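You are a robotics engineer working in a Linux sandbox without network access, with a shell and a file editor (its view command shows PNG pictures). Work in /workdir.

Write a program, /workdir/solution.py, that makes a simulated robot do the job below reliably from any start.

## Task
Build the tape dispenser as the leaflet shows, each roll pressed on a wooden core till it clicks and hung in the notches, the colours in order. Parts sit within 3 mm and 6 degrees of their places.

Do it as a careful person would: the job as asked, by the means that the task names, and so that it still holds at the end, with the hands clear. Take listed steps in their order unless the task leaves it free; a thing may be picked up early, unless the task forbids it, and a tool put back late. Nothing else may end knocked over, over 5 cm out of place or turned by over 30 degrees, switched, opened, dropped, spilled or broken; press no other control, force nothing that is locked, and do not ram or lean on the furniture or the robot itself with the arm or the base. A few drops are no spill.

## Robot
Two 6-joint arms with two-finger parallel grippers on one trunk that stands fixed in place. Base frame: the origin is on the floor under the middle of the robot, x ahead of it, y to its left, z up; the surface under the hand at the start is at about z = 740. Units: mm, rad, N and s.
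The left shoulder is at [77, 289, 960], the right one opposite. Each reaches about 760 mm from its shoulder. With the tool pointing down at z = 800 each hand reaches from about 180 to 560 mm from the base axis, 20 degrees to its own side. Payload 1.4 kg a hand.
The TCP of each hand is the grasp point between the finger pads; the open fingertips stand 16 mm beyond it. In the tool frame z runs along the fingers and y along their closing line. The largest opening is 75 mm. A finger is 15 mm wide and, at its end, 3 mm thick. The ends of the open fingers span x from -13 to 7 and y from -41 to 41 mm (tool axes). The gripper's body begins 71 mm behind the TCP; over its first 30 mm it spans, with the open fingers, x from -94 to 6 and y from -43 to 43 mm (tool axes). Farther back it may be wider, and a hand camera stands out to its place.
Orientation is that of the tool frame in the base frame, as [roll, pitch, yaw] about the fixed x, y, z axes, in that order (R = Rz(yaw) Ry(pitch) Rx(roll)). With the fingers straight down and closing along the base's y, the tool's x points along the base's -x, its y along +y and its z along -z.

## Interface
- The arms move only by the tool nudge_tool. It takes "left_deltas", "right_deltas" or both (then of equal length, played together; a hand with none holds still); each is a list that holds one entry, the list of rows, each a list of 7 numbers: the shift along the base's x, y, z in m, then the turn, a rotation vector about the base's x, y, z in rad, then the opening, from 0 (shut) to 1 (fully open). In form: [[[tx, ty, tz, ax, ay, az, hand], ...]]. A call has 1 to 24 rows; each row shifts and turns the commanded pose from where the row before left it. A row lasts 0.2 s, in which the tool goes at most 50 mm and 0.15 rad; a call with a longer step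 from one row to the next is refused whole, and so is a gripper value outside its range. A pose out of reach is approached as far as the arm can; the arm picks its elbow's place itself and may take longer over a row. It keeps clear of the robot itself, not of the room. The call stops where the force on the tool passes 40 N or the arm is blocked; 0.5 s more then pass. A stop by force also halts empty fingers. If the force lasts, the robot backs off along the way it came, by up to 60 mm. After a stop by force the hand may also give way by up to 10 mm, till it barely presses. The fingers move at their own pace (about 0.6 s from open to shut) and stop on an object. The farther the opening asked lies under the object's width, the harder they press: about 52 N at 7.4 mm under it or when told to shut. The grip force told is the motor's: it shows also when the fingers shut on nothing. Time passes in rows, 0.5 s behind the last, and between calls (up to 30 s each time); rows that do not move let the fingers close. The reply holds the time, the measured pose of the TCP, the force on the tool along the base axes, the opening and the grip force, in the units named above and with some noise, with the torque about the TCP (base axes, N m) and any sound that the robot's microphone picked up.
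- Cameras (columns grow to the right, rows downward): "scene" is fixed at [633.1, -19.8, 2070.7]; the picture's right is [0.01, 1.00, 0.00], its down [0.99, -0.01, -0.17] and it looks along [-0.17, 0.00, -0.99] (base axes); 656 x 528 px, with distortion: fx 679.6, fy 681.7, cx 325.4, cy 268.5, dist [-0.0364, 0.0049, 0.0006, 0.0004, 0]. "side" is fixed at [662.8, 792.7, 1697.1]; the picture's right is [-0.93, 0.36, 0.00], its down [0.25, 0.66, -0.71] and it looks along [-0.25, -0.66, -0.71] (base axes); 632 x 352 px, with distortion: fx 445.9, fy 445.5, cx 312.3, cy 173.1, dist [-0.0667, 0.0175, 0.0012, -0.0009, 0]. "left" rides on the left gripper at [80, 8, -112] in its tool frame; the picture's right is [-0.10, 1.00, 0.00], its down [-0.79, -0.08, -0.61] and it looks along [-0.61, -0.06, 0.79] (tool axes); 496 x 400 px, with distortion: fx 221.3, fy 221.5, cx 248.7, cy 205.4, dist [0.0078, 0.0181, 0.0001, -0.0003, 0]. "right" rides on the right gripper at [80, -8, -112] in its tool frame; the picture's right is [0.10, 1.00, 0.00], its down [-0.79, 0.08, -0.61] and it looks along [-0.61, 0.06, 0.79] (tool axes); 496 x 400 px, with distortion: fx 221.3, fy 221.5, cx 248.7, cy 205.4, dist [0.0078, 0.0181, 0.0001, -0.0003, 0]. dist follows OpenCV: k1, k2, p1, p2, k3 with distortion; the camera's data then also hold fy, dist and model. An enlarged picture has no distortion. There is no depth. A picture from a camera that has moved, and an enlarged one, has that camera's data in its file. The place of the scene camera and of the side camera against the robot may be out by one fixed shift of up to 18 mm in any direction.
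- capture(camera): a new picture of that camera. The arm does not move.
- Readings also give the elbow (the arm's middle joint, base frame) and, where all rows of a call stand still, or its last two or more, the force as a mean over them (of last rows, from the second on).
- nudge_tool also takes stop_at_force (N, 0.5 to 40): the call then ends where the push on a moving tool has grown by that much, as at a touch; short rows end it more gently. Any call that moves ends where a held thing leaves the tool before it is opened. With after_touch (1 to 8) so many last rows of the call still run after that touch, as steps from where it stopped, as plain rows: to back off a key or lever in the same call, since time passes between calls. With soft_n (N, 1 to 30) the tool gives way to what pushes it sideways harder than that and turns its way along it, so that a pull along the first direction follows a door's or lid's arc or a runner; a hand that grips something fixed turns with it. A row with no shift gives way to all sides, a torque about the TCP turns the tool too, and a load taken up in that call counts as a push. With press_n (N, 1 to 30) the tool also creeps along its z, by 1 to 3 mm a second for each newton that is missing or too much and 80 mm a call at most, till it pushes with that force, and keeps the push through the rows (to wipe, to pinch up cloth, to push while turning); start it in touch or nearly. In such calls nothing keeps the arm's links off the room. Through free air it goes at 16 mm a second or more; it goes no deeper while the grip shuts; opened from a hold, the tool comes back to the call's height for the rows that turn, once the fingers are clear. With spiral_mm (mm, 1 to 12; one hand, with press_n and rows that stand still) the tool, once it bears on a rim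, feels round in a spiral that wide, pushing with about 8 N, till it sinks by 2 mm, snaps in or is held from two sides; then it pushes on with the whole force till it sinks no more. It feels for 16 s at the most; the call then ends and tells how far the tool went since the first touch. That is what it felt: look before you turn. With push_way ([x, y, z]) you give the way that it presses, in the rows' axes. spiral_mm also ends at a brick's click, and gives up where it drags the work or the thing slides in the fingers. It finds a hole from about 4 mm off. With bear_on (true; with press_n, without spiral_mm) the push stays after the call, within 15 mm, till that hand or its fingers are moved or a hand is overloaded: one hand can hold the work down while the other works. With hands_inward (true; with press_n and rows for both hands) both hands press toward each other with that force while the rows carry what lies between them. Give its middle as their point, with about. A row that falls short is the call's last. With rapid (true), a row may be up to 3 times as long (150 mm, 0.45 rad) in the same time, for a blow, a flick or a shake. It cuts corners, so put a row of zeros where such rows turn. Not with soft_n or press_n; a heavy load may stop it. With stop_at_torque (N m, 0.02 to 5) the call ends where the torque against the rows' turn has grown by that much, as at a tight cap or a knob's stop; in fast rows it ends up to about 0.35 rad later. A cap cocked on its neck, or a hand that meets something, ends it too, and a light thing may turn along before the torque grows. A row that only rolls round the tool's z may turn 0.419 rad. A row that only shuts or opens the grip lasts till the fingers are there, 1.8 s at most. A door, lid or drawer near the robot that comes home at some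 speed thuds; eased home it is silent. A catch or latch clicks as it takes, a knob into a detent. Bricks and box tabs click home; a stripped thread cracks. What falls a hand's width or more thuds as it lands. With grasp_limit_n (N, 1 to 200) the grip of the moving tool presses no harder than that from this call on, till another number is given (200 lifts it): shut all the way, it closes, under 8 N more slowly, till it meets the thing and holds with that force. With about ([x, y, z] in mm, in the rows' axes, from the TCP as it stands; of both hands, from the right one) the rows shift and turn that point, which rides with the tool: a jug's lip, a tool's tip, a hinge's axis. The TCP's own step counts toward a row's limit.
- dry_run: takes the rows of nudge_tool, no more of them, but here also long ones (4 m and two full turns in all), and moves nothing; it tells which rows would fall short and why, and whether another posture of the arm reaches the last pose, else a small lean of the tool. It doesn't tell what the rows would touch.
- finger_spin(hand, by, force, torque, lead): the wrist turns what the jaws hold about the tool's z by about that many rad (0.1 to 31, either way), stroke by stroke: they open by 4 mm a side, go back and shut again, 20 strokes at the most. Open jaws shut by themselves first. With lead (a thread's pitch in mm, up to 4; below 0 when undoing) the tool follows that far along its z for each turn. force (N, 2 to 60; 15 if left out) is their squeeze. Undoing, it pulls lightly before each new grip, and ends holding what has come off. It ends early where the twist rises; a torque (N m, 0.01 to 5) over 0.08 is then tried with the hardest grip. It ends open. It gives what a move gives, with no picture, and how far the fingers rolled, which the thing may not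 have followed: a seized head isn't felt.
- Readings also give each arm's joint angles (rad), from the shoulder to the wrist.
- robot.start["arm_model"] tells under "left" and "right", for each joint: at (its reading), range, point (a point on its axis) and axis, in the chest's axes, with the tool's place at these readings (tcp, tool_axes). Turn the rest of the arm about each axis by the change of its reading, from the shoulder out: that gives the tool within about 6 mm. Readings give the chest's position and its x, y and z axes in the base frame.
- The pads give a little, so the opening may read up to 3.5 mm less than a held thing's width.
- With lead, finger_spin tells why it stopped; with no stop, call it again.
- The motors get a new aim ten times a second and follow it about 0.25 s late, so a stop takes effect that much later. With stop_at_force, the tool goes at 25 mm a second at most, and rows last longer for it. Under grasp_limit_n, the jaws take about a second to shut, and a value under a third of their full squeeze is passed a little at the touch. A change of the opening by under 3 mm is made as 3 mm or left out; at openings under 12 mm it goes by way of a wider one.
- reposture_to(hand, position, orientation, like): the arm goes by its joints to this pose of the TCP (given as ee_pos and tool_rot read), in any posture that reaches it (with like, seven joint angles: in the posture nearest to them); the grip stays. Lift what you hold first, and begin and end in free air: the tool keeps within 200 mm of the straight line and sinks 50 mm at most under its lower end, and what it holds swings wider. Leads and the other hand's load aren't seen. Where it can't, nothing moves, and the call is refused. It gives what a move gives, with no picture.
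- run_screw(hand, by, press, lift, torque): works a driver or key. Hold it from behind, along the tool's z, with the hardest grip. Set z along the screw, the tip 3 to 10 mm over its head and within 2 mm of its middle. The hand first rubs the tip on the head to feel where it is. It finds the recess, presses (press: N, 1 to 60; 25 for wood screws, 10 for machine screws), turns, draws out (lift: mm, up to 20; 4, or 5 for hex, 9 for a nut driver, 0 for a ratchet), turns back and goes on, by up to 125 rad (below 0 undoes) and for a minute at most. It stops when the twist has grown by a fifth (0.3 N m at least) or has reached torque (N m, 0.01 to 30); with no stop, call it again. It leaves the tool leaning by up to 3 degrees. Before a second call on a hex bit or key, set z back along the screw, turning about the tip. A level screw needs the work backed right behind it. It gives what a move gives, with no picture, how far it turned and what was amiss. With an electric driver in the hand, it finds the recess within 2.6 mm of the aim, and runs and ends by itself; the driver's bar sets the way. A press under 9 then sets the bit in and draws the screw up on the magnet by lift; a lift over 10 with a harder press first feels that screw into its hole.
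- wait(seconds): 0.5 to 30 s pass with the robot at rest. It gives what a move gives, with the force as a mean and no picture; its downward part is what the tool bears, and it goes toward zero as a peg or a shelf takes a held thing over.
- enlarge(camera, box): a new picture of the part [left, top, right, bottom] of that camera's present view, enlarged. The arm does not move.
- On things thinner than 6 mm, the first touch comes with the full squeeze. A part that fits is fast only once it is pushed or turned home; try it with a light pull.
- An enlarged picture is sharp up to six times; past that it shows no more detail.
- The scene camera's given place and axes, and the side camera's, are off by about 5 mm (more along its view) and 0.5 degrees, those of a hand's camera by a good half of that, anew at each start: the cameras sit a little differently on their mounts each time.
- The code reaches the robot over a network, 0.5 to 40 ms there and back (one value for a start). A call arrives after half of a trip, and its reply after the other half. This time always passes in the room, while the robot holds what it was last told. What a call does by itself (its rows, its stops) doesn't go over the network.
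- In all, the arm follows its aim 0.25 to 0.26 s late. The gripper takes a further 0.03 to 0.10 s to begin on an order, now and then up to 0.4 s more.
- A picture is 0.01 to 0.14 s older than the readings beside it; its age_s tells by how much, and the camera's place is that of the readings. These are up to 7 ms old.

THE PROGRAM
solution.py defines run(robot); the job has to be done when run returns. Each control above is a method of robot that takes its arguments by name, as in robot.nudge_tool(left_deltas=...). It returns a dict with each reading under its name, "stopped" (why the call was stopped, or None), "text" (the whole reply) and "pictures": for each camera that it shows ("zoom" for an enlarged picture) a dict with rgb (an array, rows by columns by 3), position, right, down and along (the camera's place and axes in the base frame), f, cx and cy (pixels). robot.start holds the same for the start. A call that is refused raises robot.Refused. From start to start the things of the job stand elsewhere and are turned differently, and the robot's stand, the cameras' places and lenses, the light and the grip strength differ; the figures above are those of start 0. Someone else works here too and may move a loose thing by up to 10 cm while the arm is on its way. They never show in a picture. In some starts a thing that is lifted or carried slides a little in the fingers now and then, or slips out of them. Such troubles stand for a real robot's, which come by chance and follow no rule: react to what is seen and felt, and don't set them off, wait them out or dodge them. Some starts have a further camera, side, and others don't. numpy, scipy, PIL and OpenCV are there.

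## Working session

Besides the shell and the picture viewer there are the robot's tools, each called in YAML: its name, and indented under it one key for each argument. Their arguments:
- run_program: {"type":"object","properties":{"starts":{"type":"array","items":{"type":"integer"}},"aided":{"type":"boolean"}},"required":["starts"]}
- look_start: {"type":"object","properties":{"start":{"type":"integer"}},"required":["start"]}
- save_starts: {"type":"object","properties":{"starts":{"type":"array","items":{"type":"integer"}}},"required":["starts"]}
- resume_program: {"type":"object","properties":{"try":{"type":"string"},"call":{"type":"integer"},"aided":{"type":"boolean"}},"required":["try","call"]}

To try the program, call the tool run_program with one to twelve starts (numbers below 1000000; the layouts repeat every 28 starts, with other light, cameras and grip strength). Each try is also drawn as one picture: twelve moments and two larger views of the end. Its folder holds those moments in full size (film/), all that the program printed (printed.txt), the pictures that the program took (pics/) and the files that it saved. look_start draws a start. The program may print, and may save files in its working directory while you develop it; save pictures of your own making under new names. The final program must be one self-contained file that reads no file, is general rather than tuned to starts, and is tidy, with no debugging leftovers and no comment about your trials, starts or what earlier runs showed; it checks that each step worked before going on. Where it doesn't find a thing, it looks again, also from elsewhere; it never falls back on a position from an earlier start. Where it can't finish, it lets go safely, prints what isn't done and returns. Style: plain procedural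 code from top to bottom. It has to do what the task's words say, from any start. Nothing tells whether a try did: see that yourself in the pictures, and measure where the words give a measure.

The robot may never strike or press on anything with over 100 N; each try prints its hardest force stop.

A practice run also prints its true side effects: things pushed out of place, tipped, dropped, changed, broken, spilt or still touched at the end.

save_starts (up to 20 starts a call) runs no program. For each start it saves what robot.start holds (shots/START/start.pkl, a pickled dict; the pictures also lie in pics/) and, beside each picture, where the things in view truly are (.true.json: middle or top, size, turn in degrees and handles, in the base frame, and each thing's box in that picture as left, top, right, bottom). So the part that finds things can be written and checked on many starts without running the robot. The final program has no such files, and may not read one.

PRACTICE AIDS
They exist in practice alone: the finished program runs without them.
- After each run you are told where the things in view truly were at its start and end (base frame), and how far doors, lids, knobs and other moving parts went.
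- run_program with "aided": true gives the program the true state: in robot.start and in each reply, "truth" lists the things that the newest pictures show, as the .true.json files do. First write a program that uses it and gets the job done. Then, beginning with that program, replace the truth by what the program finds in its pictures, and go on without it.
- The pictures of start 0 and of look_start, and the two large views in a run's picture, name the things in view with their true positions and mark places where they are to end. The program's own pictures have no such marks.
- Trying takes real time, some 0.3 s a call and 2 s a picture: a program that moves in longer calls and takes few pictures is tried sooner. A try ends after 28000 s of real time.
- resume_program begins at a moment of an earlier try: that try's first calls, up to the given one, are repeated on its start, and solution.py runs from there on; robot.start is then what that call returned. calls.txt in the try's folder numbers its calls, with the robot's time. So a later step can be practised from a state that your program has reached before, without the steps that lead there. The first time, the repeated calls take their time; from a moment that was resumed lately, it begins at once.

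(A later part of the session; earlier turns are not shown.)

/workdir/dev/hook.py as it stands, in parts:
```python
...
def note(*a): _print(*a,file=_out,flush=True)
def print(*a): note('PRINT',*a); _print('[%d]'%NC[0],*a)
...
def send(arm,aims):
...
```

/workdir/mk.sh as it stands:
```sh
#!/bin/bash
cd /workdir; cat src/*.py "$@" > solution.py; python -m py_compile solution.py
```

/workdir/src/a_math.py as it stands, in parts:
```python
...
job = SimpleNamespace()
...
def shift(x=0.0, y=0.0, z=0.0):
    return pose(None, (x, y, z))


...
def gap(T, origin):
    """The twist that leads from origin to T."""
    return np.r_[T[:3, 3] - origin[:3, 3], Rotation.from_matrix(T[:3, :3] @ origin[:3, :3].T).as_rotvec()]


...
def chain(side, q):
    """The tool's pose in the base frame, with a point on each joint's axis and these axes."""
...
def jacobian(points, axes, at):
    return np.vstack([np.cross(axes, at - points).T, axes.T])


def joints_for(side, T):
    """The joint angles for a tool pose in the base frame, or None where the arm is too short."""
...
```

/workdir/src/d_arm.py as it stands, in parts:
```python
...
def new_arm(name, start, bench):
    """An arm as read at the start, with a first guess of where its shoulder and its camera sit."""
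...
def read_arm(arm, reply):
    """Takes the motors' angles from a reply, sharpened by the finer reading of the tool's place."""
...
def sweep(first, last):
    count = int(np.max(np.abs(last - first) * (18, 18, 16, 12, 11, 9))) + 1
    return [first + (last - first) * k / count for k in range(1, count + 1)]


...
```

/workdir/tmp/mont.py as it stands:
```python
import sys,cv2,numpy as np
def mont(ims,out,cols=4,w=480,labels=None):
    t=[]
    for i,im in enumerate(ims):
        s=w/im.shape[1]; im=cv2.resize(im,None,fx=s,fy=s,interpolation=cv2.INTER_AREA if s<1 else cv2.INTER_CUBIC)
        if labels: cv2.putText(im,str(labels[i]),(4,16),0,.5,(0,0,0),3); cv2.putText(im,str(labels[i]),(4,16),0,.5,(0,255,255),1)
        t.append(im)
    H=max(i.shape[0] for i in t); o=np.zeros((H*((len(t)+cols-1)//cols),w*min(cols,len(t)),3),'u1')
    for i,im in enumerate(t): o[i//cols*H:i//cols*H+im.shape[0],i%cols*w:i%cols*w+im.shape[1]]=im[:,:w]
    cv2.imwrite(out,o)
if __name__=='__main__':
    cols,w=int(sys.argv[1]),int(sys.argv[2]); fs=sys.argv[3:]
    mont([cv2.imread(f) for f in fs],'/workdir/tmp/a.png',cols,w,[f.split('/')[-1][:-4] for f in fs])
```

```bash
cd /workdir; cat > tmp/sends.py <<'EOF'
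exec(open('/workdir/tmp/lib.py').read())
import glob
L=pickle.load(open(glob.glob('runs/%s_start%s'%(sys.argv[1],sys.argv[2]))[0]+'/log.pkl','rb')); a,b=int(sys.argv[3]),int(sys.argv[4]); last={}
f=lambda v:' '.join('%4d'%x for x in np.round(np.asarray(v)*1e3))
for e in L:
    if e['kind']=='send' and e['aim'] is not None:
        p=last.get(e['arm']); last[e['arm']]=e
        if p and a<=e['n']<=b: print(e['n'],e['arm'][0],'q3 %.2f'%e['motors'][2],'moved',f(e['motors']-p['motors']),'| lag',f(e['aim']-e['motors']),'| off',f(e['lag'][:6]),'| fr',f(e['lag'][6:]),'F',np.round(e['F']).astype(int))
EOF
python tmp/sends.py 023 21 446 480;  python tmp/sends.py 023 5 160 200
```

```text
448 l q3 1.63 moved -1467 -1409 1000  176 -112 -480 | lag  -12    9  -11   14   -6  -13 | off   -4  -13   13   -5   -1   -5 | fr    4   12    7    4    7    3 F [ 0 -1  2]
449 r q3 1.61 moved    6   -1    3    0    1    7 | lag   -4   -5    6   -3    0   -5 | off    2   -6    9   -3    0    2 | fr    4   11    4    4    9    7 F [-1 -1  0]
451 r q3 2.03 moved 1547  775  426 -1324  336  442 | lag   10    1   13   -9   18    6 | off    2   -6    9   -3    0    2 | fr    4   11    4    4    9    7 F [ 0 -2  1]
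453 r q3 2.07 moved  -22   30   39  -95  -30    0 | lag    1    3   16   -6   -1    1 | off    4   -8    9   -4    4    1 | fr    5   10    4    4   11    6 F [1 1 1]
455 r q3 2.10 moved   -6   11   24  -41   -2   -1 | lag    4    8    5    0    8    2 | off    4   -8   10   -3    6    1 | fr    5   10    4    4    9    6 F [1 1 0]
456 r q3 2.08 moved   10   12  -19   15    3   -2 | lag    9   -3   14   -5   15    4 | off    5   -6    8   -2    6    2 | fr    4   11    3    3    9    6 F [-3 -2  0]
457 r q3 2.10 moved    0   68   26  -98    0    1 | lag    5    2   14   -8    6    1 | off    5   -8   10   -3    6    2 | fr    4   10    3    3    9    6 F [-1 -1  1]
458 r q3 2.10 moved   -1    0    0    0   -1   -1 | lag    6   -8   11   -3    7    3 | off    5   -8   11   -3    6    2 | fr    4   10    3    3    9    6 F [-1 -1  0]
459 r q3 2.06 moved   -6 -130  -37  174    0   -1 | lag    1  -27    0    7    6    2 | off    5   -8   11   -3    6    2 | fr    4   10    3    3    9    6 F [-1  0 -3]
461 r q3 1.39 moved -258  304 -669  756 -296 -350 | lag   -1   -6   29  -15   -3   -1 | off    5   -8   11   -3    6    2 | fr    4   10    3    3    9    6 F [0 0 2]
463 r q3 1.46 moved   -3   50   64 -112    0    3 | lag    2   -5   20   -6    6    9 | off    4  -10   14   -4    6    3 | fr    5   10    4    3    9    5 F [ 0 -1 -1]
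465 r q3 1.46 moved   11   13    2  -19    1    0 | lag    5   -4   29  -15    5    4 | off    5  -12   15   -4    6    3 | fr    4    9    4    3    9    5 F [ 0 -1  2]
466 r q3 1.46 moved   -7   -2    2   19    0    1 | lag   -2  -33   21   -7    7    2 | off    3  -12   16   -5    6    3 | fr    3    9    5    4    9    5 F [ 1  0 -2]
467 r q3 1.47 moved   -2    1    3  -19   -1   -1 | lag    0  -18   25  -16    7    4 | off    3  -17   16   -7    6    3 | fr    4   14    4    2    9    5 F [1 1 0]
469 r q3 1.47 moved    4    9    6  -10    2    1 | lag   -1   17   36  -29    5    2 | off    3  -17   16   -8    6    3 | fr    4   14    4    3    9    5 F [0 1 6]
470 r q3 1.45 moved    0  -25  -26   54   -1   -1 | lag    3  -38   17   -7    7    4 | off    3  -17   16   -8    6    3 | fr    4   14    4    3    9    5 F [ 1  0 -2]
471 r q3 1.40 moved   -3  -50  -44   86    1   -1 | lag   -2  -36   20  -11    6    4 | off    3  -17   16   -8    6    3 | fr    4   14    4    3    9    5 F [-1  0 -1]
473 r q3 1.46 moved    3   51   55 -108    1    0 | lag    0   -4   25  -12    5    3 | off    3  -18   18   -8    6    3 | fr    4   15    4    2    9    5 F [-4  0  2]
475 r q3 1.47 moved   -3   14   10  -26   -1    0 | lag   -1   -2   27  -14    7    3 | off    3  -18   18   -8    6    3 | fr    4   15    4    2    9    5 F [-2  1  2]
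476 r q3 1.47 moved    3  -10   -1   15    1    1 | lag    0  -33   12   -4    5    2 | off    3  -17   19   -9    6    3 | fr    4   15    4    2    9    5 F [ 1  1 -3]
477 r q3 1.47 moved   -3   14    1  -15    0    0 | lag   -1   -4   27  -14    6    3 | off    3  -18   19   -8    6    3 | fr    4   16    5    3    9    5 F [-2  0  2]
479 r q3 1.48 moved    3   12   16  -30    0    0 | lag    0   13   27   -6    6    3 | off    3  -18   19   -9    6    3 | fr    4   16    5    3    9    5 F [-1  0  5]
480 r q3 1.48 moved    2   -1   -1    6    0    2 | lag    1  -17   20  -15    6    1 | off    3  -18   19   -9    6    3 | fr    4   16    5    3    9    5 F [-2 -1 -1]
160 l q3 1.46 moved   -6   15    1  -14   -1    0 | lag   -7    7    7   -6   -1   -1 | off   -2  -10    1   -2   -2   -1 | fr    2   16    4    5    6    4 F [ 1 -1  0]
162 l q3 1.46 moved    6   14    3  -15    0    1 | lag    0   37   23   -6    4   -3 | off   -2  -10    1   -2   -2   -1 | fr    3   16    4    5    6    4 F [-2  2  6]
163 l q3 1.45 moved   -6  -36  -13   50    0    4 | lag   -6  -29   -1    2   -2   -5 | off   -2  -10    1   -2   -2   -1 | fr    3   16    4    5    6    4 F [ 3 -2 -3]
164 l q3 1.43 moved    1  -55  -20   77   -1   -3 | lag   -3  -27   -4    4   -1   -7 | off   -2  -10    1   -2   -2   -1 | fr    3   16    4    5    6    4 F [ 1  0 -2]
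166 l q3 1.46 moved    6   53   32  -88    4    1 | lag    1    8    7   -8    3   -3 | off   -2  -10    1   -2   -2   -2 | fr    3   16    4    5    6    4 F [1 0 1]
168 l q3 1.46 moved   -6   23    1  -19    1    0 | lag   -6    6   10  -12   -3   -2 | off   -2   -9    1   -2   -2   -2 | fr    3   17    5    5    5    4 F [ 0 -1  2]
170 l q3 1.47 moved    5   24    7  -33   -1   -1 | lag    1   26   21    3    5    0 | off   -2   -9    2   -2   -2   -2 | fr    3   17    5    5    5    4 F [-4  3  5]
171 l q3 1.47 moved    0   -2   -1    4   -1    1 | lag   -2   -7    3   -6   -1   -2 | off   -2   -9    2   -2   -2   -2 | fr    3   17    5    5    5    4 F [-7  5  1]
172 l q3 1.43 moved   -7 -101  -32  133    0   -1 | lag   -6  -27   -6    7   -2    0 | off   -2   -9    2   -2   -2   -2 | fr    3   17    5    5    5    4 F [ 0  0 -3]
174 l q3 1.43 moved    1    2    0    0   -2   -1 | lag   -3  -11    2   -2    0   -1 | off   -2   -9    2   -2   -2   -2 | fr    3   17    5    5    5    4 F [ 0  1 -1]
175 l q3 0.63 moved -412  413 -803  447 -157 -165 | lag   -5   19  -17    4   -6   -5 | off   -2   -9    2   -2   -2   -2 | fr    3   17    5    5    5    4 F [2 0 1]
177 l q3 0.65 moved    8   44   22  -55    1   -7 | lag    1   -3    5   -8   -2   -6 | off   -2   -6    0   -5   -2   -1 | fr    3   18    5    4    5    4 F [ 9 -1 -1]
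179 l q3 0.67 moved   -1  -12   13  -20    1    2 | lag   -1  -28   -2   -4   -3   -3 | off   -2  -12    0   -4   -1   -1 | fr    3   16    3    3    5    4 F [ 3  0 -3]
180 l q3 0.69 moved    1   34   19  -64    0    0 | lag    2   10    7   -6   -1   -1 | off   -2  -13   -1   -4   -1   -1 | fr    3   17    3    3    5    4 F [1 0 1]
181 l q3 0.70 moved   -1   -2   10   -2    0    0 | lag   -1   -9  -10   -2   -1   -1 | off   -2  -10    0   -4   -1   -1 | fr    3   18    4    3    5    4 F [ 6 -1 -2]
182 l q3 0.61 moved   -5  -65  -83  139    1   -3 | lag   -7  -24   -2    2   -2    2 | off   -2  -10    0   -4   -1   -1 | fr    3   18    4    3    5    4 F [ 5 -2 -2]
183 l q3 0.62 moved    1    1    2   -2    0    0 | lag   -3  -12   -1   -2   -1   -1 | off   -2  -10    0   -4   -1   -1 | fr    3   18    4    3    5    4 F [ 8 -2  0]
184 l q3 0.61 moved    5   22   -2   13   -7    1 | lag    1   -1   -3   -7   -2    6 | off   -2  -10    0   -4   -1   -1 | fr    3   18    4    3    5    4 F [6 0 0]
186 l q3 0.68 moved   -4    7   66  -74    5    0 | lag    2    1  -16    0    4    0 | off   -2  -13   -1   -4    0    0 | fr    3   18    6    3    5    5 F [-14   2   0]
188 l q3 0.68 moved    3  -12   -1  -23    2    6 | lag    2  -22   -9    0    6    2 | off   -2  -16   -3   -4    0    0 | fr    3   16    4    3    4    5 F [-1  1 -2]
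189 l q3 0.70 moved    0    9   23   -2    1    0 | lag   -1    2  -30    8    6   -1 | off   -2  -13   -2   -4    0   -1 | fr    3   13    3    2    5    5 F [-12   2   0]
190 l q3 0.68 moved   -2   -1  -20    2    1    0 | lag    0    0  -13    5    6   -1 | off   -2  -14   -4   -4    1   -1 | fr    3   12    4    2    5    5 F [ 3 -2  2]
191 l q3 0.71 moved    3   31   28  -70   -1    0 | lag    2    8   -7    6    2   -1 | off   -2  -14   -4   -3    1   -1 | fr    3   12    4    2    5    5 F [-11   3   1]
192 l q3 0.70 moved   -2   -2  -10   11    1    0 | lag    0  -10    7  -13    0   -1 | off   -2  -12   -3   -2    1   -1 | fr    3   13    5    2    5    5 F [-6  2  0]
193 l q3 0.62 moved    1  -60  -79  140    1    0 | lag   -2  -23  -14    3    0   -1 | off   -2  -12   -3   -2    1   -1 | fr    3   13    5    2    5    5 F [ 0  0 -2]
194 l q3 0.62 moved    1    2   -1    0    0    0 | lag   -2  -14   -3   -2    1   -1 | off   -2  -12   -3   -2    1   -1 | fr    3   13    5    2    5    5 F [ 9 -2 -1]
195 l q3 0.63 moved    1    2    8    2   -1    1 | lag    2    6    3   -4    1   -1 | off   -2  -12   -3   -2    1   -1 | fr    3   13    5    2    5    5 F [0 0 2]
197 l q3 0.68 moved   -7   25   51  -58   -1   -1 | lag   -5    5  -17    0   -6    0 | off   -2  -10   -3   -2    1   -1 | fr    3   13    6    2    5    5 F [4 0 0]
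199 l q3 0.68 moved    7    0    0  -28   -1    0 | lag    2    6  -17    7   -6   -1 | off   -2  -12   -5   -3    0   -1 | fr    3   13    5    3    5    5 F [ 8 -2  0]
200 l q3 0.66 moved    0   -1  -16   18    1    0 | lag   -1    8    0   -4   -1   -1 | off   -1  -11   -5   -2    0   -1 | fr    3   13    4    2    5    5 F [10 -2  1]
```

```bash
cd /workdir; cat > tmp/tau.py <<'EOF'
exec(open('/workdir/tmp/lib.py').read())
import glob
L=pickle.load(open(glob.glob('runs/%s_start%s'%(sys.argv[1],sys.argv[2]))[0]+'/log.pkl','rb')); a,b=int(sys.argv[3]),int(sys.argv[4]); last={}
f=lambda v:' '.join('%4d'%x for x in np.round(np.asarray(v)*1e3))
K=np.array([80,80,80,40,10,10.])
for e in L:
    if e['kind']=='send' and e['aim'] is not None:
        p=last.get(e['arm']); last[e['arm']]=e; sd=1 if e['arm']=='left' else -1
        T,pts,ax=chain(sd,e['motors']); J=jacobian(pts,ax,T[:3,3]); tau=-J.T@np.r_[np.array(e['F'])/1e3,e['M']]
        d=e['aim']-e['motors']-tau/K
        if p and a<=e['n']<=b: print(e['n'],e['arm'][0],'q3 %.2f'%e['motors'][2],'mv',f((e['motors']-p['motors'])[:4]),'| lag',f((e['aim']-e['motors'])[:4]),'| tau/K',f(tau/K),'| diff',f(d[:4]),'| cart',(J@d)[:3].round(1))
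EOF
python tmp/tau.py 023 5 170 200; python tmp/tau.py 023 21 453 480
```

```text
170 l q3 1.47 mv    5   24    7  -33 | lag    1   26   21    3 | tau/K    0   25    3   -4   16  -10 | diff    1    1   17    7 | cart [-7.9  2.1 -7.6]
171 l q3 1.47 mv    0   -2   -1    4 | lag   -2   -7    3   -6 | tau/K   -2   -7  -27  -32   29   -7 | diff    0    0   30   25 | cart [-15.6   4.7 -13.8]
172 l q3 1.43 mv   -7 -101  -32  133 | lag   -6  -27   -6    7 | tau/K    1  -19  -14  -11   -3   -2 | diff   -7   -8    8   18 | cart [-1.4  5.8 -1. ]
174 l q3 1.43 mv    1    2    0    0 | lag   -3  -11    2   -2 | tau/K    1   -8   -7   -6   -4    3 | diff   -5   -3    9    4 | cart [-0.2  4.5 -2.6]
175 l q3 0.63 mv -412  413 -803  447 | lag   -5   19  -17    4 | tau/K    5   11   10   12  -18    2 | diff  -10    8  -27   -8 | cart [9.  7.2 5.9]
177 l q3 0.65 mv    8   44   22  -55 | lag    1   -3    5   -8 | tau/K   12    9   20   39  -51   20 | diff  -10  -12  -15  -47 | cart [20.2 11.5 17.8]
179 l q3 0.67 mv   -1  -12   13  -20 | lag   -1  -28   -2   -4 | tau/K    5  -21   -7    5  -32   15 | diff   -7   -7    5   -9 | cart [5.4 8.8 2.5]
180 l q3 0.69 mv    1   34   19  -64 | lag    2   10    7   -6 | tau/K    2   12    8    7   -1    0 | diff    0   -2   -1  -13 | cart [ 3.  -0.5  3.4]
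181 l q3 0.70 mv   -1   -2   10   -2 | lag   -1   -9  -10   -2 | tau/K    4    0   10   23  -30   14 | diff   -4   -8  -20  -25 | cart [14.1  5.3 15.6]
182 l q3 0.61 mv   -5  -65  -83  139 | lag   -7  -24   -2    2 | tau/K   -6  -11    2   17  -12    7 | diff   -1  -13   -3  -15 | cart [ 5.8  1.  11.5]
183 l q3 0.62 mv    1    1    2   -2 | lag   -3  -12   -1   -2 | tau/K    2    8   18   38  -31   16 | diff   -5  -19  -20  -40 | cart [17.   5.5 24.5]
184 l q3 0.61 mv    5   22   -2   13 | lag    1   -1   -3   -7 | tau/K   14   12   17   28  -46   20 | diff  -13  -14  -20  -35 | cart [18.3 12.2 19.2]
186 l q3 0.68 mv   -4    7   66  -74 | lag    2    1  -16    0 | tau/K  -19  -23  -38  -65   72  -34 | diff   21   23   22   65 | cart [-30.5 -19.6 -29.6]
188 l q3 0.68 mv    3  -12   -1  -23 | lag    2  -22   -9    0 | tau/K    6  -20  -13  -11  -17    5 | diff   -4   -2    4   11 | cart [ 0.   6.4 -2.6]
189 l q3 0.70 mv    0    9   23   -2 | lag   -1    2  -30    8 | tau/K  -15  -18  -31  -53   67  -24 | diff   13   20    1   61 | cart [-22.2 -14.7 -19. ]
190 l q3 0.68 mv   -2   -1  -20    2 | lag    0    0  -13    5 | tau/K   -7   21   17   20   15    0 | diff    7  -20  -30  -15 | cart [10.2 -8.4 27.3]
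191 l q3 0.71 mv    3   31   28  -70 | lag    2    8   -7    6 | tau/K   -4  -17  -30  -49   40  -20 | diff    6   25   22   55 | cart [-23.8  -5.8 -30.9]
192 l q3 0.70 mv   -2   -2  -10   11 | lag    0  -10    7  -13 | tau/K   -2  -10  -16  -27   20  -13 | diff    2    0   23   14 | cart [ -9.9  -2.8 -10. ]
193 l q3 0.62 mv    1  -60  -79  140 | lag   -2  -23  -14    3 | tau/K   -1  -17  -10   -6   -6    1 | diff   -1   -6   -4    9 | cart [0.5 1.4 4.2]
194 l q3 0.62 mv    1    2   -1    0 | lag   -2  -14   -3   -2 | tau/K    2    2   16   38  -32   22 | diff   -4  -16  -19  -40 | cart [16.7  5.5 22.2]
195 l q3 0.63 mv    1    2    8    2 | lag    2    6    3   -4 | tau/K    0   16   10    6    8   -3 | diff    2  -10   -7  -10 | cart [ 3.4 -3.2 10.5]
197 l q3 0.68 mv   -7   25   51  -58 | lag   -5    5  -17    0 | tau/K    7   10   12   19  -22    7 | diff  -11   -5  -30  -19 | cart [14.2  7.6 16.2]
199 l q3 0.68 mv    7    0    0  -28 | lag    2    6  -17    7 | tau/K    5   10   19   34  -35   13 | diff   -3   -4  -36  -27 | cart [16.5  3.5 19.5]
200 l q3 0.66 mv    0   -1  -16   18 | lag   -1    8    0   -4 | tau/K   11   22   30   49  -47   25 | diff  -12  -13  -30  -54 | cart [24.7 11.5 26.2]
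453 r q3 2.07 mv  -22   30   39  -95 | lag    1    3   16   -6 | tau/K   -2    8   11   11    2   -2 | diff    3   -6    5  -17 | cart [1.6 3.1 2.4]
455 r q3 2.10 mv   -6   11   24  -41 | lag    4    8    5    0 | tau/K   -2    2    6    7    5  -12 | diff    6    6   -1   -7 | cart [-0.   2.7 -1.5]
456 r q3 2.08 mv   10   12  -19   15 | lag    9   -3   14   -5 | tau/K    1   -7  -18  -20   -4   10 | diff    8    4   31   15 | cart [-14.3  -8.5 -11. ]
457 r q3 2.10 mv    0   68   26  -98 | lag    5    2   14   -8 | tau/K    2    3   -4   -6  -10    8 | diff    3   -1   18   -2 | cart [-5.5 -5.2 -3.8]
458 r q3 2.10 mv   -1    0    0    0 | lag    6   -8   11   -3 | tau/K    4   -2   -6   -6  -14    5 | diff    2   -6   16    2 | cart [-4.1 -5.9 -1.4]
459 r q3 2.06 mv   -6 -130  -37  174 | lag    1  -27    0    7 | tau/K   -4  -16  -13   -9   23   -3 | diff    5  -11   13   16 | cart [-8.2  1.  -1.4]
461 r q3 1.39 mv -258  304 -669  756 | lag   -1   -6   29  -15 | tau/K    1    9    6    1   -3   -3 | diff   -2  -14   23  -16 | cart [-1.4 -1.4  0.5]
463 r q3 1.46 mv   -3   50   64 -112 | lag    2   -5   20   -6 | tau/K    6   -4   -2    0  -25   10 | diff   -5   -2   22   -6 | cart [-3.8 -8.6 -4.4]
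465 r q3 1.46 mv   11   13    2  -19 | lag    5   -4   29  -15 | tau/K    3    7    3   -3  -11    6 | diff    2  -12   26  -12 | cart [-3.5 -3.  -1. ]
466 r q3 1.46 mv   -7   -2    2   19 | lag   -2  -33   21   -7 | tau/K    1   -6    1    8   -7    5 | diff   -3  -27   20  -15 | cart [ 2.3 -3.4  6.6]
467 r q3 1.47 mv   -2    1    3  -19 | lag    0  -18   25  -16 | tau/K   -2    6    8    9    1   -7 | diff    1  -24   17  -25 | cart [4.2 1.2 6.1]
469 r q3 1.47 mv    4    9    6  -10 | lag   -1   17   36  -29 | tau/K   -6   31   19    3   21   -4 | diff    5  -15   17  -32 | cart [2.9 6.3 2.3]
470 r q3 1.45 mv    0  -25  -26   54 | lag    3  -38   17   -7 | tau/K    1   -9   -2    5   -2    0 | diff    3  -29   19  -12 | cart [1.2 0.2 7.8]
471 r q3 1.40 mv   -3  -50  -44   86 | lag   -2  -36   20  -11 | tau/K   -2   -8   -6   -3   11   -4 | diff    0  -29   26   -8 | cart [-2.9  0.6  5.7]
473 r q3 1.46 mv    3   51   55 -108 | lag    0   -4   25  -12 | tau/K   -4    0  -11  -22   11    3 | diff    4   -5   36   10 | cart [-14.5  -1.3  -6.1]
475 r q3 1.47 mv   -3   14   10  -26 | lag   -1   -2   27  -14 | tau/K   -6    6   -3  -12   20   -4 | diff    5   -7   30   -2 | cart [-10.1   2.1  -3.6]
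476 r q3 1.47 mv    3  -10   -1   15 | lag    0  -33   12   -4 | tau/K   -3  -10    0   10   10   -1 | diff    3  -23   12  -14 | cart [2.3 2.8 6.9]
477 r q3 1.47 mv   -3   14    1  -15 | lag   -1   -4   27  -14 | tau/K   -4    3   -5  -12   15   -8 | diff    3   -8   32   -2 | cart [-10.1   0.3  -3.9]
479 r q3 1.48 mv    3   12   16  -30 | lag    0   13   27   -6 | tau/K    0   22    8   -9    6    3 | diff    1  -10   20    2 | cart [-5.7 -1.4 -0.2]
480 r q3 1.48 mv    2   -1   -1    6 | lag    1  -17   20  -15 | tau/K    1   -8  -10  -10   -6    5 | diff    1   -9   29   -5 | cart [-7.  -4.1 -2.6]
```

```bash
cd /workdir; head -c 1500 runs/022_start*/calls.txt; cat > dev/e13.py <<'EOF'
def _run(robot):
    job.robot=robot; job.things=[]
    arm=new_arm('left',robot.start,np.eye(4)); rng=np.random.default_rng(0); way=np.array([1,1,1,-1,1,1.])
    go=lambda qs: send(arm,[chain(1,q)[0] for q in qs])
    def rp(q,show=False):
        T=chain(1,q)[0]; t0=RT[0]; w=time.time()
        try: r=robot.reposture_to(hand='left',position=T[:3,3].tolist(),orientation=Rotation.from_matrix(T[:3,:3]).as_euler('xyz').tolist(),like=np.insert(q,2,0).tolist())
        except robot.Refused as e: note('refused',e); return
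        read_arm(arm,r); arm.aim=T
        if show: note(r['text'][:700],'dt',RT[0]-t0,'real',time.time()-w)
    for q0 in(np.array([0.1,1.0,.65,1.1,1.5,0.]),np.array([0.1,.45,1.55,.9,1.5,0.]),np.array([0.1,.67,1.55,.75,1.5,0.])):
        note('z',chain(1,q0)[0][2,3]); go(sweep(arm.motors,q0)); rp(q0,True)
        for name,sc in(('long',1),('short',.25)):
            R=[];B=[]
            for k in range(8):
                back=way*rng.uniform(.03,.08,6)*sc; back[1]+=.03
                rp(q0-back); B.append((q0-back-arm.motors)*1e3); rp(q0,k==0); R.append((q0-arm.motors)*1e3)
            for R in(R,B):
                R=np.array(R); note(name.ljust(6),'mean',R.mean(0),'sd',R.std(0),'j3',R[:,2].round())
EOF
./mk.sh dev/hook.py dev/e13.py
```

```text
1 3.6 s nudge_tool
2 4.7 s nudge_tool
3 6.9 s nudge_tool
4 8.0 s nudge_tool
5 10.2 s nudge_tool
6 11.3 s nudge_tool
7 13.4 s nudge_tool
8 14.6 s nudge_tool
9 16.7 s nudge_tool
10 17.9 s nudge_tool
11 20.0 s nudge_tool
12 21.1 s nudge_tool
13 23.3 s nudge_tool
14 24.4 s nudge_tool
15 26.6 s nudge_tool
16 27.7 s nudge_tool
17 29.9 s nudge_tool
18 31.0 s nudge_tool
19 34.3 s nudge_tool
20 35.5 s nudge_tool
21 38.8 s nudge_tool
22 39.8 s nudge_tool
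23 43.1 s nudge_tool
24 44.2 s nudge_tool
25 47.6 s nudge_tool
26 48.7 s nudge_tool
27 52.1 s nudge_tool
28 53.3 s nudge_tool
29 56.7 s nudge_tool
30 57.8 s nudge_tool
31 61.1 s nudge_tool
32 62.3 s nudge_tool
33 65.6 s nudge_tool
34 66.9 s nudge_tool
35 72.2 s nudge_tool
36 73.3 s nudge_tool
37 78.7 s nudge_tool
38 79.8 s nudge_tool
39 85.2 s nudge_tool
40 86.4 s nudge_tool
41 91.8 s nudge_tool
42 92.9 s nudge_tool
43 98.3 s nudge_tool
44 99.4 s nudge_tool
45 104.8 s nudge_tool
46 105.9 s nudge_tool
47 111.2 s nudge_tool
48 112.4 s nudge_tool
49 117.7 s nudge_tool
50 118.9 s nudge_tool
51 122.2 s nudge_tool
52 123.2 s nudge_tool
53 126.5 s nudge_tool
54 127.6 s nudge_tool
55 131.1 s nudge_tool
56 132.2 s nudge_tool
57 135.6 s nudge_tool
58 136.7 s nudge_tool
59 140.1 s nudge_tool
60 141.2 s nudge_tool
61 144.5 s nudge_tool
62 145.7 s nudge_tool
63 149.0 s nudge_tool
64 150.2 s nudge_tool
65 153.6 s nudge_tool
66 154.8 s nudge_tool
67 158.1 s nudge_tool
68 159.2 s nudge_tool
69 162.6 s nudge_tool
70 163.7 s nudge_tool
71 167.1 s nudge_
```

run_program:
  starts: [10]
  aided: true

```text
start 10: the program ran to its end; ended at 83 s after 102 calls; force stops 0; side effects: none; picture: runs/024_start10/film.png
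truly, at the start (base frame, mm): dispenser base middle [519.0, 19.0, 748.0], turned -95.0 degrees; notched cheek middle [515.0, 317.0, 772.0], turned -90.0 degrees; notched cheek middle [515.0, 281.0, 772.0], turned -90.0 degrees; notched cheek middle [515.0, 245.0, 772.0], turned -90.0 degrees; notched cheek middle [515.0, 209.0, 772.0], turned -90.0 degrees; notched cheek middle [515.0, 173.0, 772.0], turned -90.0 degrees; combed rail middle [405.0, 230.0, 757.0], turned -90.0 degrees; wooden core middle [550.0, -298.0, 754.0], turned 170.0 degrees; wooden core middle [411.0, 19.0, 754.0], turned 108.0 degrees; wooden core middle [559.0, -220.0, 754.0], turned 147.0 degrees; wooden core middle [398.0, 78.0, 754.0], turned 77.0 degrees; red tape roll middle [364.0, -83.0, 747.0], turned -88.0 degrees; yellow tape roll middle [335.0, 14.0, 747.0], turned -82.0 degrees; green tape roll middle [650.0, -234.0, 747.0], turned -29.0 degrees; blue tape roll middle [420.0, -211.0, 747.0], turned -56.0 degrees; orange paper block middle [385.0, -535.0, 755.0], turned -91.0 degrees
truly, at the end (base frame, mm): dispenser base middle [519.0, 19.0, 748.0], turned -95.0 degrees; notched cheek middle [515.0, 317.0, 772.0], turned -90.0 degrees; notched cheek middle [515.0, 281.0, 772.0], turned -90.0 degrees; notched cheek middle [515.0, 245.0, 772.0], turned -90.0 degrees; notched cheek middle [515.0, 209.0, 772.0], turned -90.0 degrees; notched cheek middle [515.0, 173.0, 772.0], turned -90.0 degrees; combed rail middle [405.0, 230.0, 757.0], turned -90.0 degrees; wooden core middle [550.0, -298.0, 754.0], turned 170.0 degrees; wooden core middle [411.0, 19.0, 754.0], turned 108.0 degrees; wooden core middle [559.0, -220.0, 754.0], turned 147.0 degrees; wooden core middle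 [398.0, 78.0, 754.0], turned 77.0 degrees; red tape roll middle [364.0, -83.0, 747.0], turned -88.0 degrees; yellow tape roll middle [335.0, 14.0, 747.0], turned -82.0 degrees; green tape roll middle [650.0, -234.0, 747.0], turned -29.0 degrees; blue tape roll middle [420.0, -211.0, 747.0], turned -56.0 degrees; orange paper block middle [385.0, -535.0, 755.0], turned -91.0 degrees
```

```bash
cd /workdir; cat runs/024*/debug.txt | cut -c1-260 | head -90
```

```text
z 904.5491967935457
time_s: 4.1
left_ee_pos: [598.1, 232.9, 908.1]
left_tool_rot: [-3.074, 0.398, 3.044]
left_contact_force: [-8.4, 0.9, -1.4]
left_wrist_torque: [0.0, -0.04, 0.03]
left_grip_width: 75.1
left_finger_force: 0.0
left_joint angles: [0.103, 0.993, 0.0, 0.651, 1.1, 1.504, 0.005]
left_elbow: [299.9, 275.1, 1104.0]
right_ee_pos: [347.1, -491.8, 957.3]
right_tool_rot: [-3.123, 0.003, 3.136]
right_contact_force: [1.4, -0.3, 0.1]
right_wrist_torque: [0.03, 0.01, 0.01]
right_grip_width: 75.1
right_finger_force: 0.0
right_joint angles: [-0.52, 0.421, 0.0, 1.403, 1.306, 1.585, -0.515]
right_elbow: [171.1, -363.2, 1201.0]
chest position: [-0.1, 0.1, 960.0]
chest axes: [[1.0, 0.0, 0.0], [0.0, 1.0, 0.0], [0.0,  dt 0.6999999999999997 real 0.2646448612213135
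time_s: 5.6
left_ee_pos: [600.3, 235.4, 919.9]
left_tool_rot: [-3.072, 0.421, 3.04]
left_contact_force: [0.3, 0.9, 2.7]
left_wrist_torque: [0.02, 0.07, -0.06]
left_grip_width: 75.1
left_finger_force: 0.0
left_joint angles: [0.098, 0.976, 0.0, 0.641, 1.105, 1.499, -0.003]
left_elbow: [298.0, 277.0, 1108.0]
right_ee_pos: [347.0, -491.9, 957.3]
right_tool_rot: [-3.123, 0.003, 3.136]
right_contact_force: [0.1, 0.5, -0.4]
right_wrist_torque: [0.0, -0.01, 0.0]
right_grip_width: 75.1
right_finger_force: 0.2
right_joint angles: [-0.52, 0.419, 0.0, 1.403, 1.306, 1.585, -0.515]
right_elbow: [171.1, -363.2, 1201.0]
chest position: [-0.1, 0.1, 960.0]
chest axes: [[1.0, 0.0, 0.0], [0.0, 1.0, 0.0], [0.0,  dt 0.7999999999999998 real 0.30085134506225586
long   mean [ 4.9  19.57  2.93  1.77  5.12  4.42] sd [1.17 4.5  6.85 5.43 2.61 1.8 ] j3 [ 10.  11.  -4.   3.   9.   2.   4. -10.]
long   mean [ -4.93 -23.95  -9.21   3.21  -7.07  -4.49] sd [1.6  3.21 7.46 6.6  1.96 1.44] j3 [  3.  -7. -17.  -3. -22. -15.  -6.  -7.]
time_s: 17.8
left_ee_pos: [601.5, 235.3, 916.1]
left_tool_rot: [-3.068, 0.419, 3.04]
left_contact_force: [-4.1, 1.5, 0.3]
left_wrist_torque: [-0.04, -0.02, -0.09]
left_grip_width: 75.1
left_finger_force: 0.1
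left_joint angles: [0.096, 0.984, 0.0, 0.641, 1.1, 1.496, -0.003]
left_elbow: [299.0, 277.1, 1105.9]
right_ee_pos: [347.0, -491.9, 957.4]
right_tool_rot: [-3.123, 0.003, 3.136]
right_contact_force: [0.5, -0.2, 0.3]
right_wrist_torque: [-0.01, -0.01, 0.0]
right_grip_width: 75.1
right_finger_force: 0.2
right_joint angles: [-0.52, 0.419, 0.0, 1.403, 1.306, 1.585, -0.515]
right_elbow: [171.1, -363.2, 1201.0]
chest position: [-0.1, 0.1, 960.0]
chest axes: [[1.0, 0.0, 0.0], [0.0, 1.0, 0.0], [0 dt 0.6999999999999993 real 0.3488755226135254
short  mean [ 4.59 15.84 -0.33 -0.38  2.61  4.15] sd [1.34 4.51 9.61 5.01 1.69 1.97] j3 [ 10.   9.  -6. -13.  14.  -6. -11.   1.]
short  mean [ -3.06 -22.06  -1.34  -1.06  -4.38  -4.61] sd [2.58 2.69 5.59 3.68 2.84 1.45] j3 [10. -8.  0.  2. -8. -0. -1. -5.]
z 906.8761734776591
time_s: 32.5
left_ee_pos: [453.3, 249.5, 903.3]
left_tool_rot: [-3.066, 0.229, 3.04]
left_contact_force: [5.6, -1.8, -0.4]
left_wrist_torque: [-0.02, 0.05, -0.02]
left_grip_width: 75.1
left_finger_force: 0.1
left_joint angles: [0.096, 0.463, 0.0, 1.546, 0.906, 1.496, -0.005]
left_elbow: [197.1, 286.9, 1195.8]
right_ee_pos: [347.1, -491.8, 957.4]
right_tool_rot: [-3.123, 0.003, 3.136]
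right_contact_force: [0.4, -0.2, 1.0]
right_wrist_torque: [-0.01, 0.0, 0.0]
right_grip_width: 75.1
right_finger_force: 0.1
right_joint angles: [-0.52, 0.419, 0.0, 1.403, 1.306, 1.585, -0.515]
right_elbow: [171.1, -363.2, 1201.0]
chest position: [-0.1, 0.1, 960.0]
chest axes: [[1.0, 0.0, 0.0], [0.0, 1.0, 0.0], [0 dt 0.8000000000000007 real 0.6243386268615723
time_s: 34.0
left_ee_pos: [456.3, 250.2, 912.2]
left_tool_rot: [-3.066, 0.258, 3.044]
left_contact_force: [-3.7, 0.9, 0.2]
left_wrist_torque: [-0.03, -0.01, 0.0]
left_grip_width: 75.1
left_finger_force: 0.0
left_joint angles: [0.094, 0.438, 0.0, 1.545, 0.901, 1.494, -0.005]
```

```bash
cd /workdir; grep -E "^(long|short|z|refused)" runs/024*/debug.txt | cut -c1-200
```

```text
z 904.5491967935457
long   mean [ 4.9  19.57  2.93  1.77  5.12  4.42] sd [1.17 4.5  6.85 5.43 2.61 1.8 ] j3 [ 10.  11.  -4.   3.   9.   2.   4. -10.]
long   mean [ -4.93 -23.95  -9.21   3.21  -7.07  -4.49] sd [1.6  3.21 7.46 6.6  1.96 1.44] j3 [  3.  -7. -17.  -3. -22. -15.  -6.  -7.]
short  mean [ 4.59 15.84 -0.33 -0.38  2.61  4.15] sd [1.34 4.51 9.61 5.01 1.69 1.97] j3 [ 10.   9.  -6. -13.  14.  -6. -11.   1.]
short  mean [ -3.06 -22.06  -1.34  -1.06  -4.38  -4.61] sd [2.58 2.69 5.59 3.68 2.84 1.45] j3 [10. -8.  0.  2. -8. -0. -1. -5.]
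z 906.8761734776591
long   mean [ 5.28 13.13  8.57 -2.65  6.67  4.12] sd [0.79 2.3  4.08 2.79 2.18 2.53] j3 [ 5.  2. 12.  6.  8. 14.  8. 13.]
long   mean [ -5.33 -14.56 -11.69   2.98  -8.19  -6.21] sd [1.66 2.9  3.75 2.11 1.73 0.88] j3 [ -6. -10. -14. -13.  -7. -13. -17. -14.]
short  mean [ 5.15 17.71  4.52 -1.55  4.8   3.73] sd [1.47 2.8  2.35 3.37 1.45 1.62] j3 [2. 2. 5. 9. 7. 3. 3. 4.]
short  mean [ -3.54 -20.48  -4.3    2.32  -3.15  -3.61] sd [1.55 3.27 5.49 4.4  1.85 1.83] j3 [  7.  -4. -13.  -4.  -2.  -5.  -4.  -9.]
z 822.7339564728402
long   mean [ 4.67 16.84  7.71 -1.63  4.19  4.29] sd [1.4  2.5  2.76 3.27 1.68 2.14] j3 [ 9.  4.  6.  6.  9.  5.  8. 14.]
long   mean [ -5.42 -18.45 -13.69   3.65  -7.38  -6.49] sd [0.83 1.7  1.13 1.6  2.8  1.95] j3 [-13. -14. -11. -14. -15. -14. -13. -15.]
short  mean [ 5.58 18.37  5.68 -1.36  3.9   3.32] sd [0.75 0.73 1.16 2.16 0.65 1.52] j3 [7. 4. 4. 7. 7. 6. 7. 5.]
short  mean [ -4.15 -21.76  -5.44   0.51  -5.65  -5.09] sd [2.1  1.92 3.42 3.13 2.77 2.49] j3 [ -1.  -1.  -8.  -9.  -6.  -2. -10.  -6.]
```

```bash
cd /workdir
cat > dev/e14.py <<'EOF'
def _run(robot):
    job.robot=robot; job.things=[]
    arm=new_arm('left',robot.start,np.eye(4)); rng=np.random.default_rng(0)
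    go=lambda qs: send(arm,[chain(1,q)[0] for q in qs])
    def rp(q):
        T=chain(1,q)[0]; r=robot.reposture_to(hand='left',position=T[:3,3].tolist(),orientation=Rotation.from_matrix(T[:3,:3]).as_euler('xyz').tolist(),like=np.insert(q,2,0).tolist())
        read_arm(arm,r); arm.aim=T
    fr=np.array([5,18,7,2.7,5.5,4.5])*1e-3
    for q0 in(np.array([0.1,1.0,.65,1.1,1.5,0.]),np.array([0.1,.8,1.05,1.1,1.5,0.]),np.array([0.1,.6,1.5,.95,1.5,0.])):
        T0=chain(1,q0)[0]; note('z',T0[2,3],q0[2]); go(sweep(arm.motors,q0)); rp(q0)
        Q=lambda h: joints_for(1,shift(z=h)@T0); d=np.sign(Q(0)-Q(10))*(np.abs(Q(0)-Q(10))>1e-4); note('per10',(Q(0)-Q(10))*1e3)
        for name,hs in(('one',(0,)),('two',(4,0)),('slow',(5,3,2,1,.4,0)),('long',(0,))):
            R=[];C=[];U=[]
            for k in range(10):
                H=20 if name=='long' else 8
                go([Q(H)-d*fr]); U.append(gap(chain(1,arm.motors)[0],shift(z=H)@T0)[:3])
                go([Q(h)+d*fr for h in hs]); R.append((q0+d*fr-arm.motors)*1e3); C.append(gap(chain(1,arm.motors)[0],T0)[:3])
            note(name.ljust(5),'lag',np.mean(R,0).round(),'sd',np.std(R,0).round(1),'cart',np.mean(C,0).round(1),'sd',np.std(C,0).round(1),'up',np.mean(U,0).round(1),np.std(U,0).round(1))
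EOF
./mk.sh dev/hook.py dev/e14.py
```

```text
(no output)
```

run_program:
  starts: [10,21]
  aided: true

```text
start 10: the program ran to its end; ended at 220 s after 246 calls; force stops 0; side effects: none; picture: runs/025_start10/film.png
truly, at the start (base frame, mm): dispenser base middle [519.0, 19.0, 748.0], turned -95.0 degrees; notched cheek middle [515.0, 317.0, 772.0], turned -90.0 degrees; notched cheek middle [515.0, 281.0, 772.0], turned -90.0 degrees; notched cheek middle [515.0, 245.0, 772.0], turned -90.0 degrees; notched cheek middle [515.0, 209.0, 772.0], turned -90.0 degrees; notched cheek middle [515.0, 173.0, 772.0], turned -90.0 degrees; combed rail middle [405.0, 230.0, 757.0], turned -90.0 degrees; wooden core middle [550.0, -298.0, 754.0], turned 170.0 degrees; wooden core middle [411.0, 19.0, 754.0], turned 108.0 degrees; wooden core middle [559.0, -220.0, 754.0], turned 147.0 degrees; wooden core middle [398.0, 78.0, 754.0], turned 77.0 degrees; red tape roll middle [364.0, -83.0, 747.0], turned -88.0 degrees; yellow tape roll middle [335.0, 14.0, 747.0], turned -82.0 degrees; green tape roll middle [650.0, -234.0, 747.0], turned -29.0 degrees; blue tape roll middle [420.0, -211.0, 747.0], turned -56.0 degrees; orange paper block middle [385.0, -535.0, 755.0], turned -91.0 degrees
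truly, at the end (base frame, mm): dispenser base middle [519.0, 19.0, 748.0], turned -95.0 degrees; notched cheek middle [515.0, 317.0, 772.0], turned -90.0 degrees; notched cheek middle [515.0, 281.0, 772.0], turned -90.0 degrees; notched cheek middle [515.0, 245.0, 772.0], turned -90.0 degrees; notched cheek middle [515.0, 209.0, 772.0], turned -90.0 degrees; notched cheek middle [515.0, 173.0, 772.0], turned -90.0 degrees; combed rail middle [405.0, 230.0, 757.0], turned -90.0 degrees; wooden core middle [550.0, -298.0, 754.0], turned 170.0 degrees; wooden core middle [411.0, 19.0, 754.0], turned 108.0 degrees; wooden core middle [559.0, -220.0, 754.0], turned 147.0 degrees; wooden core middle [398.0, 78.0, 754.0], turned 77.0 degrees; red tape roll middle [364.0, -83.0, 747.0], turned -88.0 degrees; yellow tape roll middle [335.0, 14.0, 747.0], turned -82.0 degrees; green tape roll middle [650.0, -234.0, 747.0], turned -29.0 degrees; blue tape roll middle [420.0, -211.0, 747.0], turned -56.0 degrees; orange paper block middle [385.0, -535.0, 755.0], turned -91.0 degrees

start 21: the program ran to its end; ended at 228 s after 246 calls; force stops 0; side effects: none; picture: runs/025_start21/film.png
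truly, at the start (base frame, mm): dispenser base middle [506.0, 61.0, 748.0], turned -92.0 degrees; notched cheek middle [515.0, 317.0, 772.0], turned -90.0 degrees; notched cheek middle [515.0, 281.0, 772.0], turned -90.0 degrees; notched cheek middle [515.0, 245.0, 772.0], turned -90.0 degrees; notched cheek middle [515.0, 209.0, 772.0], turned -90.0 degrees; notched cheek middle [515.0, 173.0, 772.0], turned -90.0 degrees; combed rail middle [405.0, 230.0, 757.0], turned -90.0 degrees; wooden core middle [385.0, -103.0, 754.0], turned -17.0 degrees; wooden core middle [444.0, -112.0, 756.0], turned -138.0 degrees; wooden core middle [612.0, -285.0, 754.0], turned -66.0 degrees; wooden core middle [479.0, -178.0, 761.0], turned -90.0 degrees; red tape roll middle [540.0, -273.0, 747.0], turned 65.0 degrees; yellow tape roll middle [387.0, 95.0, 747.0], turned -107.0 degrees; green tape roll middle [352.0, -245.0, 747.0], turned -99.0 degrees; blue tape roll middle [352.0, 18.0, 747.0], turned 102.0 degrees; front cover middle [397.0, -454.0, 755.0], turned -89.0 degrees
truly, at the end (base frame, mm): dispenser base middle [506.0, 61.0, 748.0], turned -92.0 degrees; notched cheek middle [515.0, 317.0, 772.0], turned -90.0 degrees; notched cheek middle [515.0, 281.0, 772.0], turned -90.0 degrees; notched cheek middle [515.0, 245.0, 772.0], turned -90.0 degrees; notched cheek middle [515.0, 209.0, 772.0], turned -90.0 degrees; notched cheek middle [515.0, 173.0, 772.0], turned -90.0 degrees; combed rail middle [405.0, 230.0, 757.0], turned -90.0 degrees; wooden core middle [385.0, -103.0, 754.0], turned -17.0 degrees; wooden core middle [444.0, -112.0, 756.0], turned -138.0 degrees; wooden core middle [612.0, -285.0, 754.0], turned -66.0 degrees; wooden core middle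 [479.0, -178.0, 761.0], turned -90.0 degrees; red tape roll middle [540.0, -273.0, 747.0], turned 65.0 degrees; yellow tape roll middle [387.0, 95.0, 747.0], turned -107.0 degrees; green tape roll middle [352.0, -245.0, 747.0], turned -99.0 degrees; blue tape roll middle [352.0, 18.0, 747.0], turned 102.0 degrees; front cover middle [397.0, -454.0, 755.0], turned -89.0 degrees
```

```bash
cd /workdir; grep -hv "  send" runs/025*/debug.txt | cut -c1-220 | head -90
```

```text
z 904.5491967935457 0.65
per10 [  0.   -19.75  77.95 -58.2    0.     0.  ]
one   lag [ -3. -20.  10.  -7.  -3.  -5.] sd [0.8 1.8 8.2 3.2 0.3 0.2] cart [-0.7 -1.4 -0.3] sd [1.3 0.4 2.3] up [-1.5 -1.2 -3.5] [1.3 0.4 2.5]
two   lag [ -2. -23.   9.  -8.  -2.  -4.] sd [ 0.6  6.  14.7 10.8  1.   0.6] cart [-1.3 -0.9 -2.2] sd [0.7 0.2 1.7] up [-0.9 -1.  -3.1] [1.6 0.3 2.3]
slow  lag [ -1. -21.  10.  -9.  -1.  -3.] sd [ 0.6  3.5 12.1  7.6  1.   0.2] cart [-1.3 -0.6 -0.9] sd [0.5 0.2 2.1] up [-1.  -0.8 -2.7] [1.3 0.5 1.9]
long  lag [ -1. -39.  15. -21.  -1.  -3.] sd [ 0.9  9.1 16.2  9.   0.6  0.3] cart [-4.1  0.2 -9.6] sd [0.7 0.5 1.3] up [ 3.1 -0.6  5.5] [1.  0.3 3.1]
z 890.2147982730116 1.05
per10 [  0.     1.04  37.83 -38.87   0.     0.  ]
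one   lag [-1. 14.  6. -2. -1. -2.] sd [1.5 4.2 7.6 5.2 0.8 0.7] cart [-0.5 -0.3 -1.9] sd [0.9 0.7 1.5] up [-1.3 -0.5 -0.2] [1.  1.  2.4]
two   lag [ -2.   9.  18. -10.  -1.  -2.] sd [1.2 1.7 9.3 6.5 0.4 0.3] cart [ 0.4 -1.  -1.4] sd [1.  0.5 2.1] up [-1.1 -0.5 -1.9] [0.8 0.7 1.7]
slow  lag [-3.  9. 13. -8. -2. -2.] sd [0.9 3.2 7.9 6.8 0.7 0.3] cart [-0.7 -1.2 -2.7] sd [0.4 0.4 1.5] up [-0.6 -1.  -1.3] [1.1 0.8 1.4]
long  lag [ -4.   5.  24. -11.  -2.  -2.] sd [2.  1.9 6.1 4.3 0.5 0.4] cart [ 1.2 -1.7 -1.3] sd [0.8 0.9 1.7] up [ 1.1 -1.5  1.8] [1.  0.7 2.7]
z 863.0915216071154 1.5
per10 [  0.    10.72  23.91 -34.63   0.     0.  ]
one   lag [ 0. 20.  6. -2. -2.  0.] sd [1.3 2.7 5.1 4.2 1.1 2.8] cart [-0.1  0.4  0.4] sd [0.8 0.6 1.5] up [-2.6  1.  -1.4] [0.8 0.8 1.3]
two   lag [ 1. 15. 10. -4. -0.  2.] sd [1.1 2.2 2.  2.8 0.8 1.1] cart [ 0.4  0.3 -0.4] sd [0.7 0.4 0.8] up [-1.8  0.6 -2.5] [1.  0.6 1. ]
slow  lag [-0.  9. 14. -8. -1.  0.] sd [0.8 3.3 4.5 2.5 0.2 0.4] cart [-0.2  0.2 -1.9] sd [0.8 0.3 0.7] up [-1.2  0.6 -2.9] [1.1 0.8 0.8]
long  lag [ 1. 10. 23. -6. -0.  1.] sd [ 1.6  6.1 10.9  5.9  1.   0.7] cart [3.3 0.1 0.5] sd [1.7 0.5 0.9] up [ 0.3  0.3 -3.7] [1.5 0.6 1.1]
END call 246 t 220 real 125 cpu 2
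z 904.5491967935457 0.65
per10 [  0.   -19.75  77.95 -58.2    0.     0.  ]
one   lag [  3. -20.   1.  -7.  -1.   8.] sd [ 1.   5.5 11.8  6.   1.7  0.8] cart [-2.1  2.6 -3.3] sd [1.  0.4 1.6] up [ 0.   2.6 -3.2] [1.4 0.6 2.4]
two   lag [  3. -20.   3.  -9.  -1.   3.] sd [ 1.1  8.7 17.4 10.5  0.5  2.5] cart [-2.3  1.9 -2.4] sd [0.9 0.7 2.8] up [-0.2  1.8 -2.2] [1.4 0.5 2.8]
slow  lag [  1. -22.  13. -13.  -1.   1.] sd [ 0.4  6.3 13.6  8.7  0.1  0.6] cart [-1.4  1.1 -0.8] sd [0.5 0.2 1.7] up [ 0.   1.4 -3.4] [1.3 0.5 3.6]
long  lag [  1. -32.  21. -22.  -0.   1.] sd [ 1.  13.2 17.7 12.5  0.6  0.7] cart [-2.4  1.1 -3.8] sd [0.9 0.5 2.8] up [2.4 0.4 0.5] [1.9 0.4 2.1]
z 890.2147982730116 1.05
per10 [  0.     1.04  37.83 -38.87   0.     0.  ]
one   lag [ 1. 14.  1. -0. -1.  2.] sd [ 1.5  3.9 14.5  8.   0.6  0.5] cart [-1.2  0.9 -3.3] sd [1.9 0.6 3.4] up [-1.   1.  -2.6] [1.5 0.7 2.8]
two   lag [-0. 17.  3. -3. -1.  2.] sd [0.7 2.8 5.2 5.2 0.6 0.2] cart [-1.2  0.3 -1.4] sd [0.5 0.2 1.1] up [-1.6  0.  -1.7] [1.3 0.4 2.3]
slow  lag [-2.  8. 10. -8. -1.  1.] sd [1.2 2.8 7.2 3.3 0.5 1.1] cart [-1.4 -0.4 -4. ] sd [1.  0.6 1.4] up [-0.3 -0.3 -1.8] [1.2 0.6 2.5]
long  lag [-4.  5. 16. -6. -1. -2.] sd [ 2.2  9.5 16.8  7.4  0.7  0.9] cart [ 0.4 -1.7 -3.3] sd [2.3 1.1 3.8] up [ 1.6 -1.6  1.4] [2.6 1.1 4.2]
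z 863.0915216071154 1.5
per10 [  0.    10.72  23.91 -34.63   0.     0.  ]
one   lag [  1.  12.  17. -10.  -0.  -1.] sd [2.1 3.1 7.  4.4 1.3 1.3] cart [1.  0.4 0.3] sd [1.1 0.8 1.1] up [-0.6  0.3 -1.8] [1.4 0.6 1.3]
two   lag [ 2. 15. 11. -9. -1. -0.] sd [0.7 3.  3.1 4.2 0.1 0.3] cart [-0.6  0.9 -0.3] sd [0.5 0.3 1.5] up [-1.4  0.4 -2.1] [1.2 0.7 1.4]
slow  lag [  1.   8.  14. -11.  -1.  -1.] sd [0.5 3.6 4.4 4.6 0.5 0.7] cart [-0.8  0.6 -1.8] sd [0.5 0.2 1.1] up [ 0.   0.4 -1.2] [1.6 0.6 1.6]
long  lag [  2.  11.  26. -16.  -0.   1.] sd [ 1.6  7.6 10.1  5.2  0.9  1.6] cart [2.2 0.6 1.8] sd [1.8 0.8 1.3] up [ 1.1  0.9 -1.3] [1.8 1.3 1.4]
END call 246 t 228 real 131 cpu 2
```

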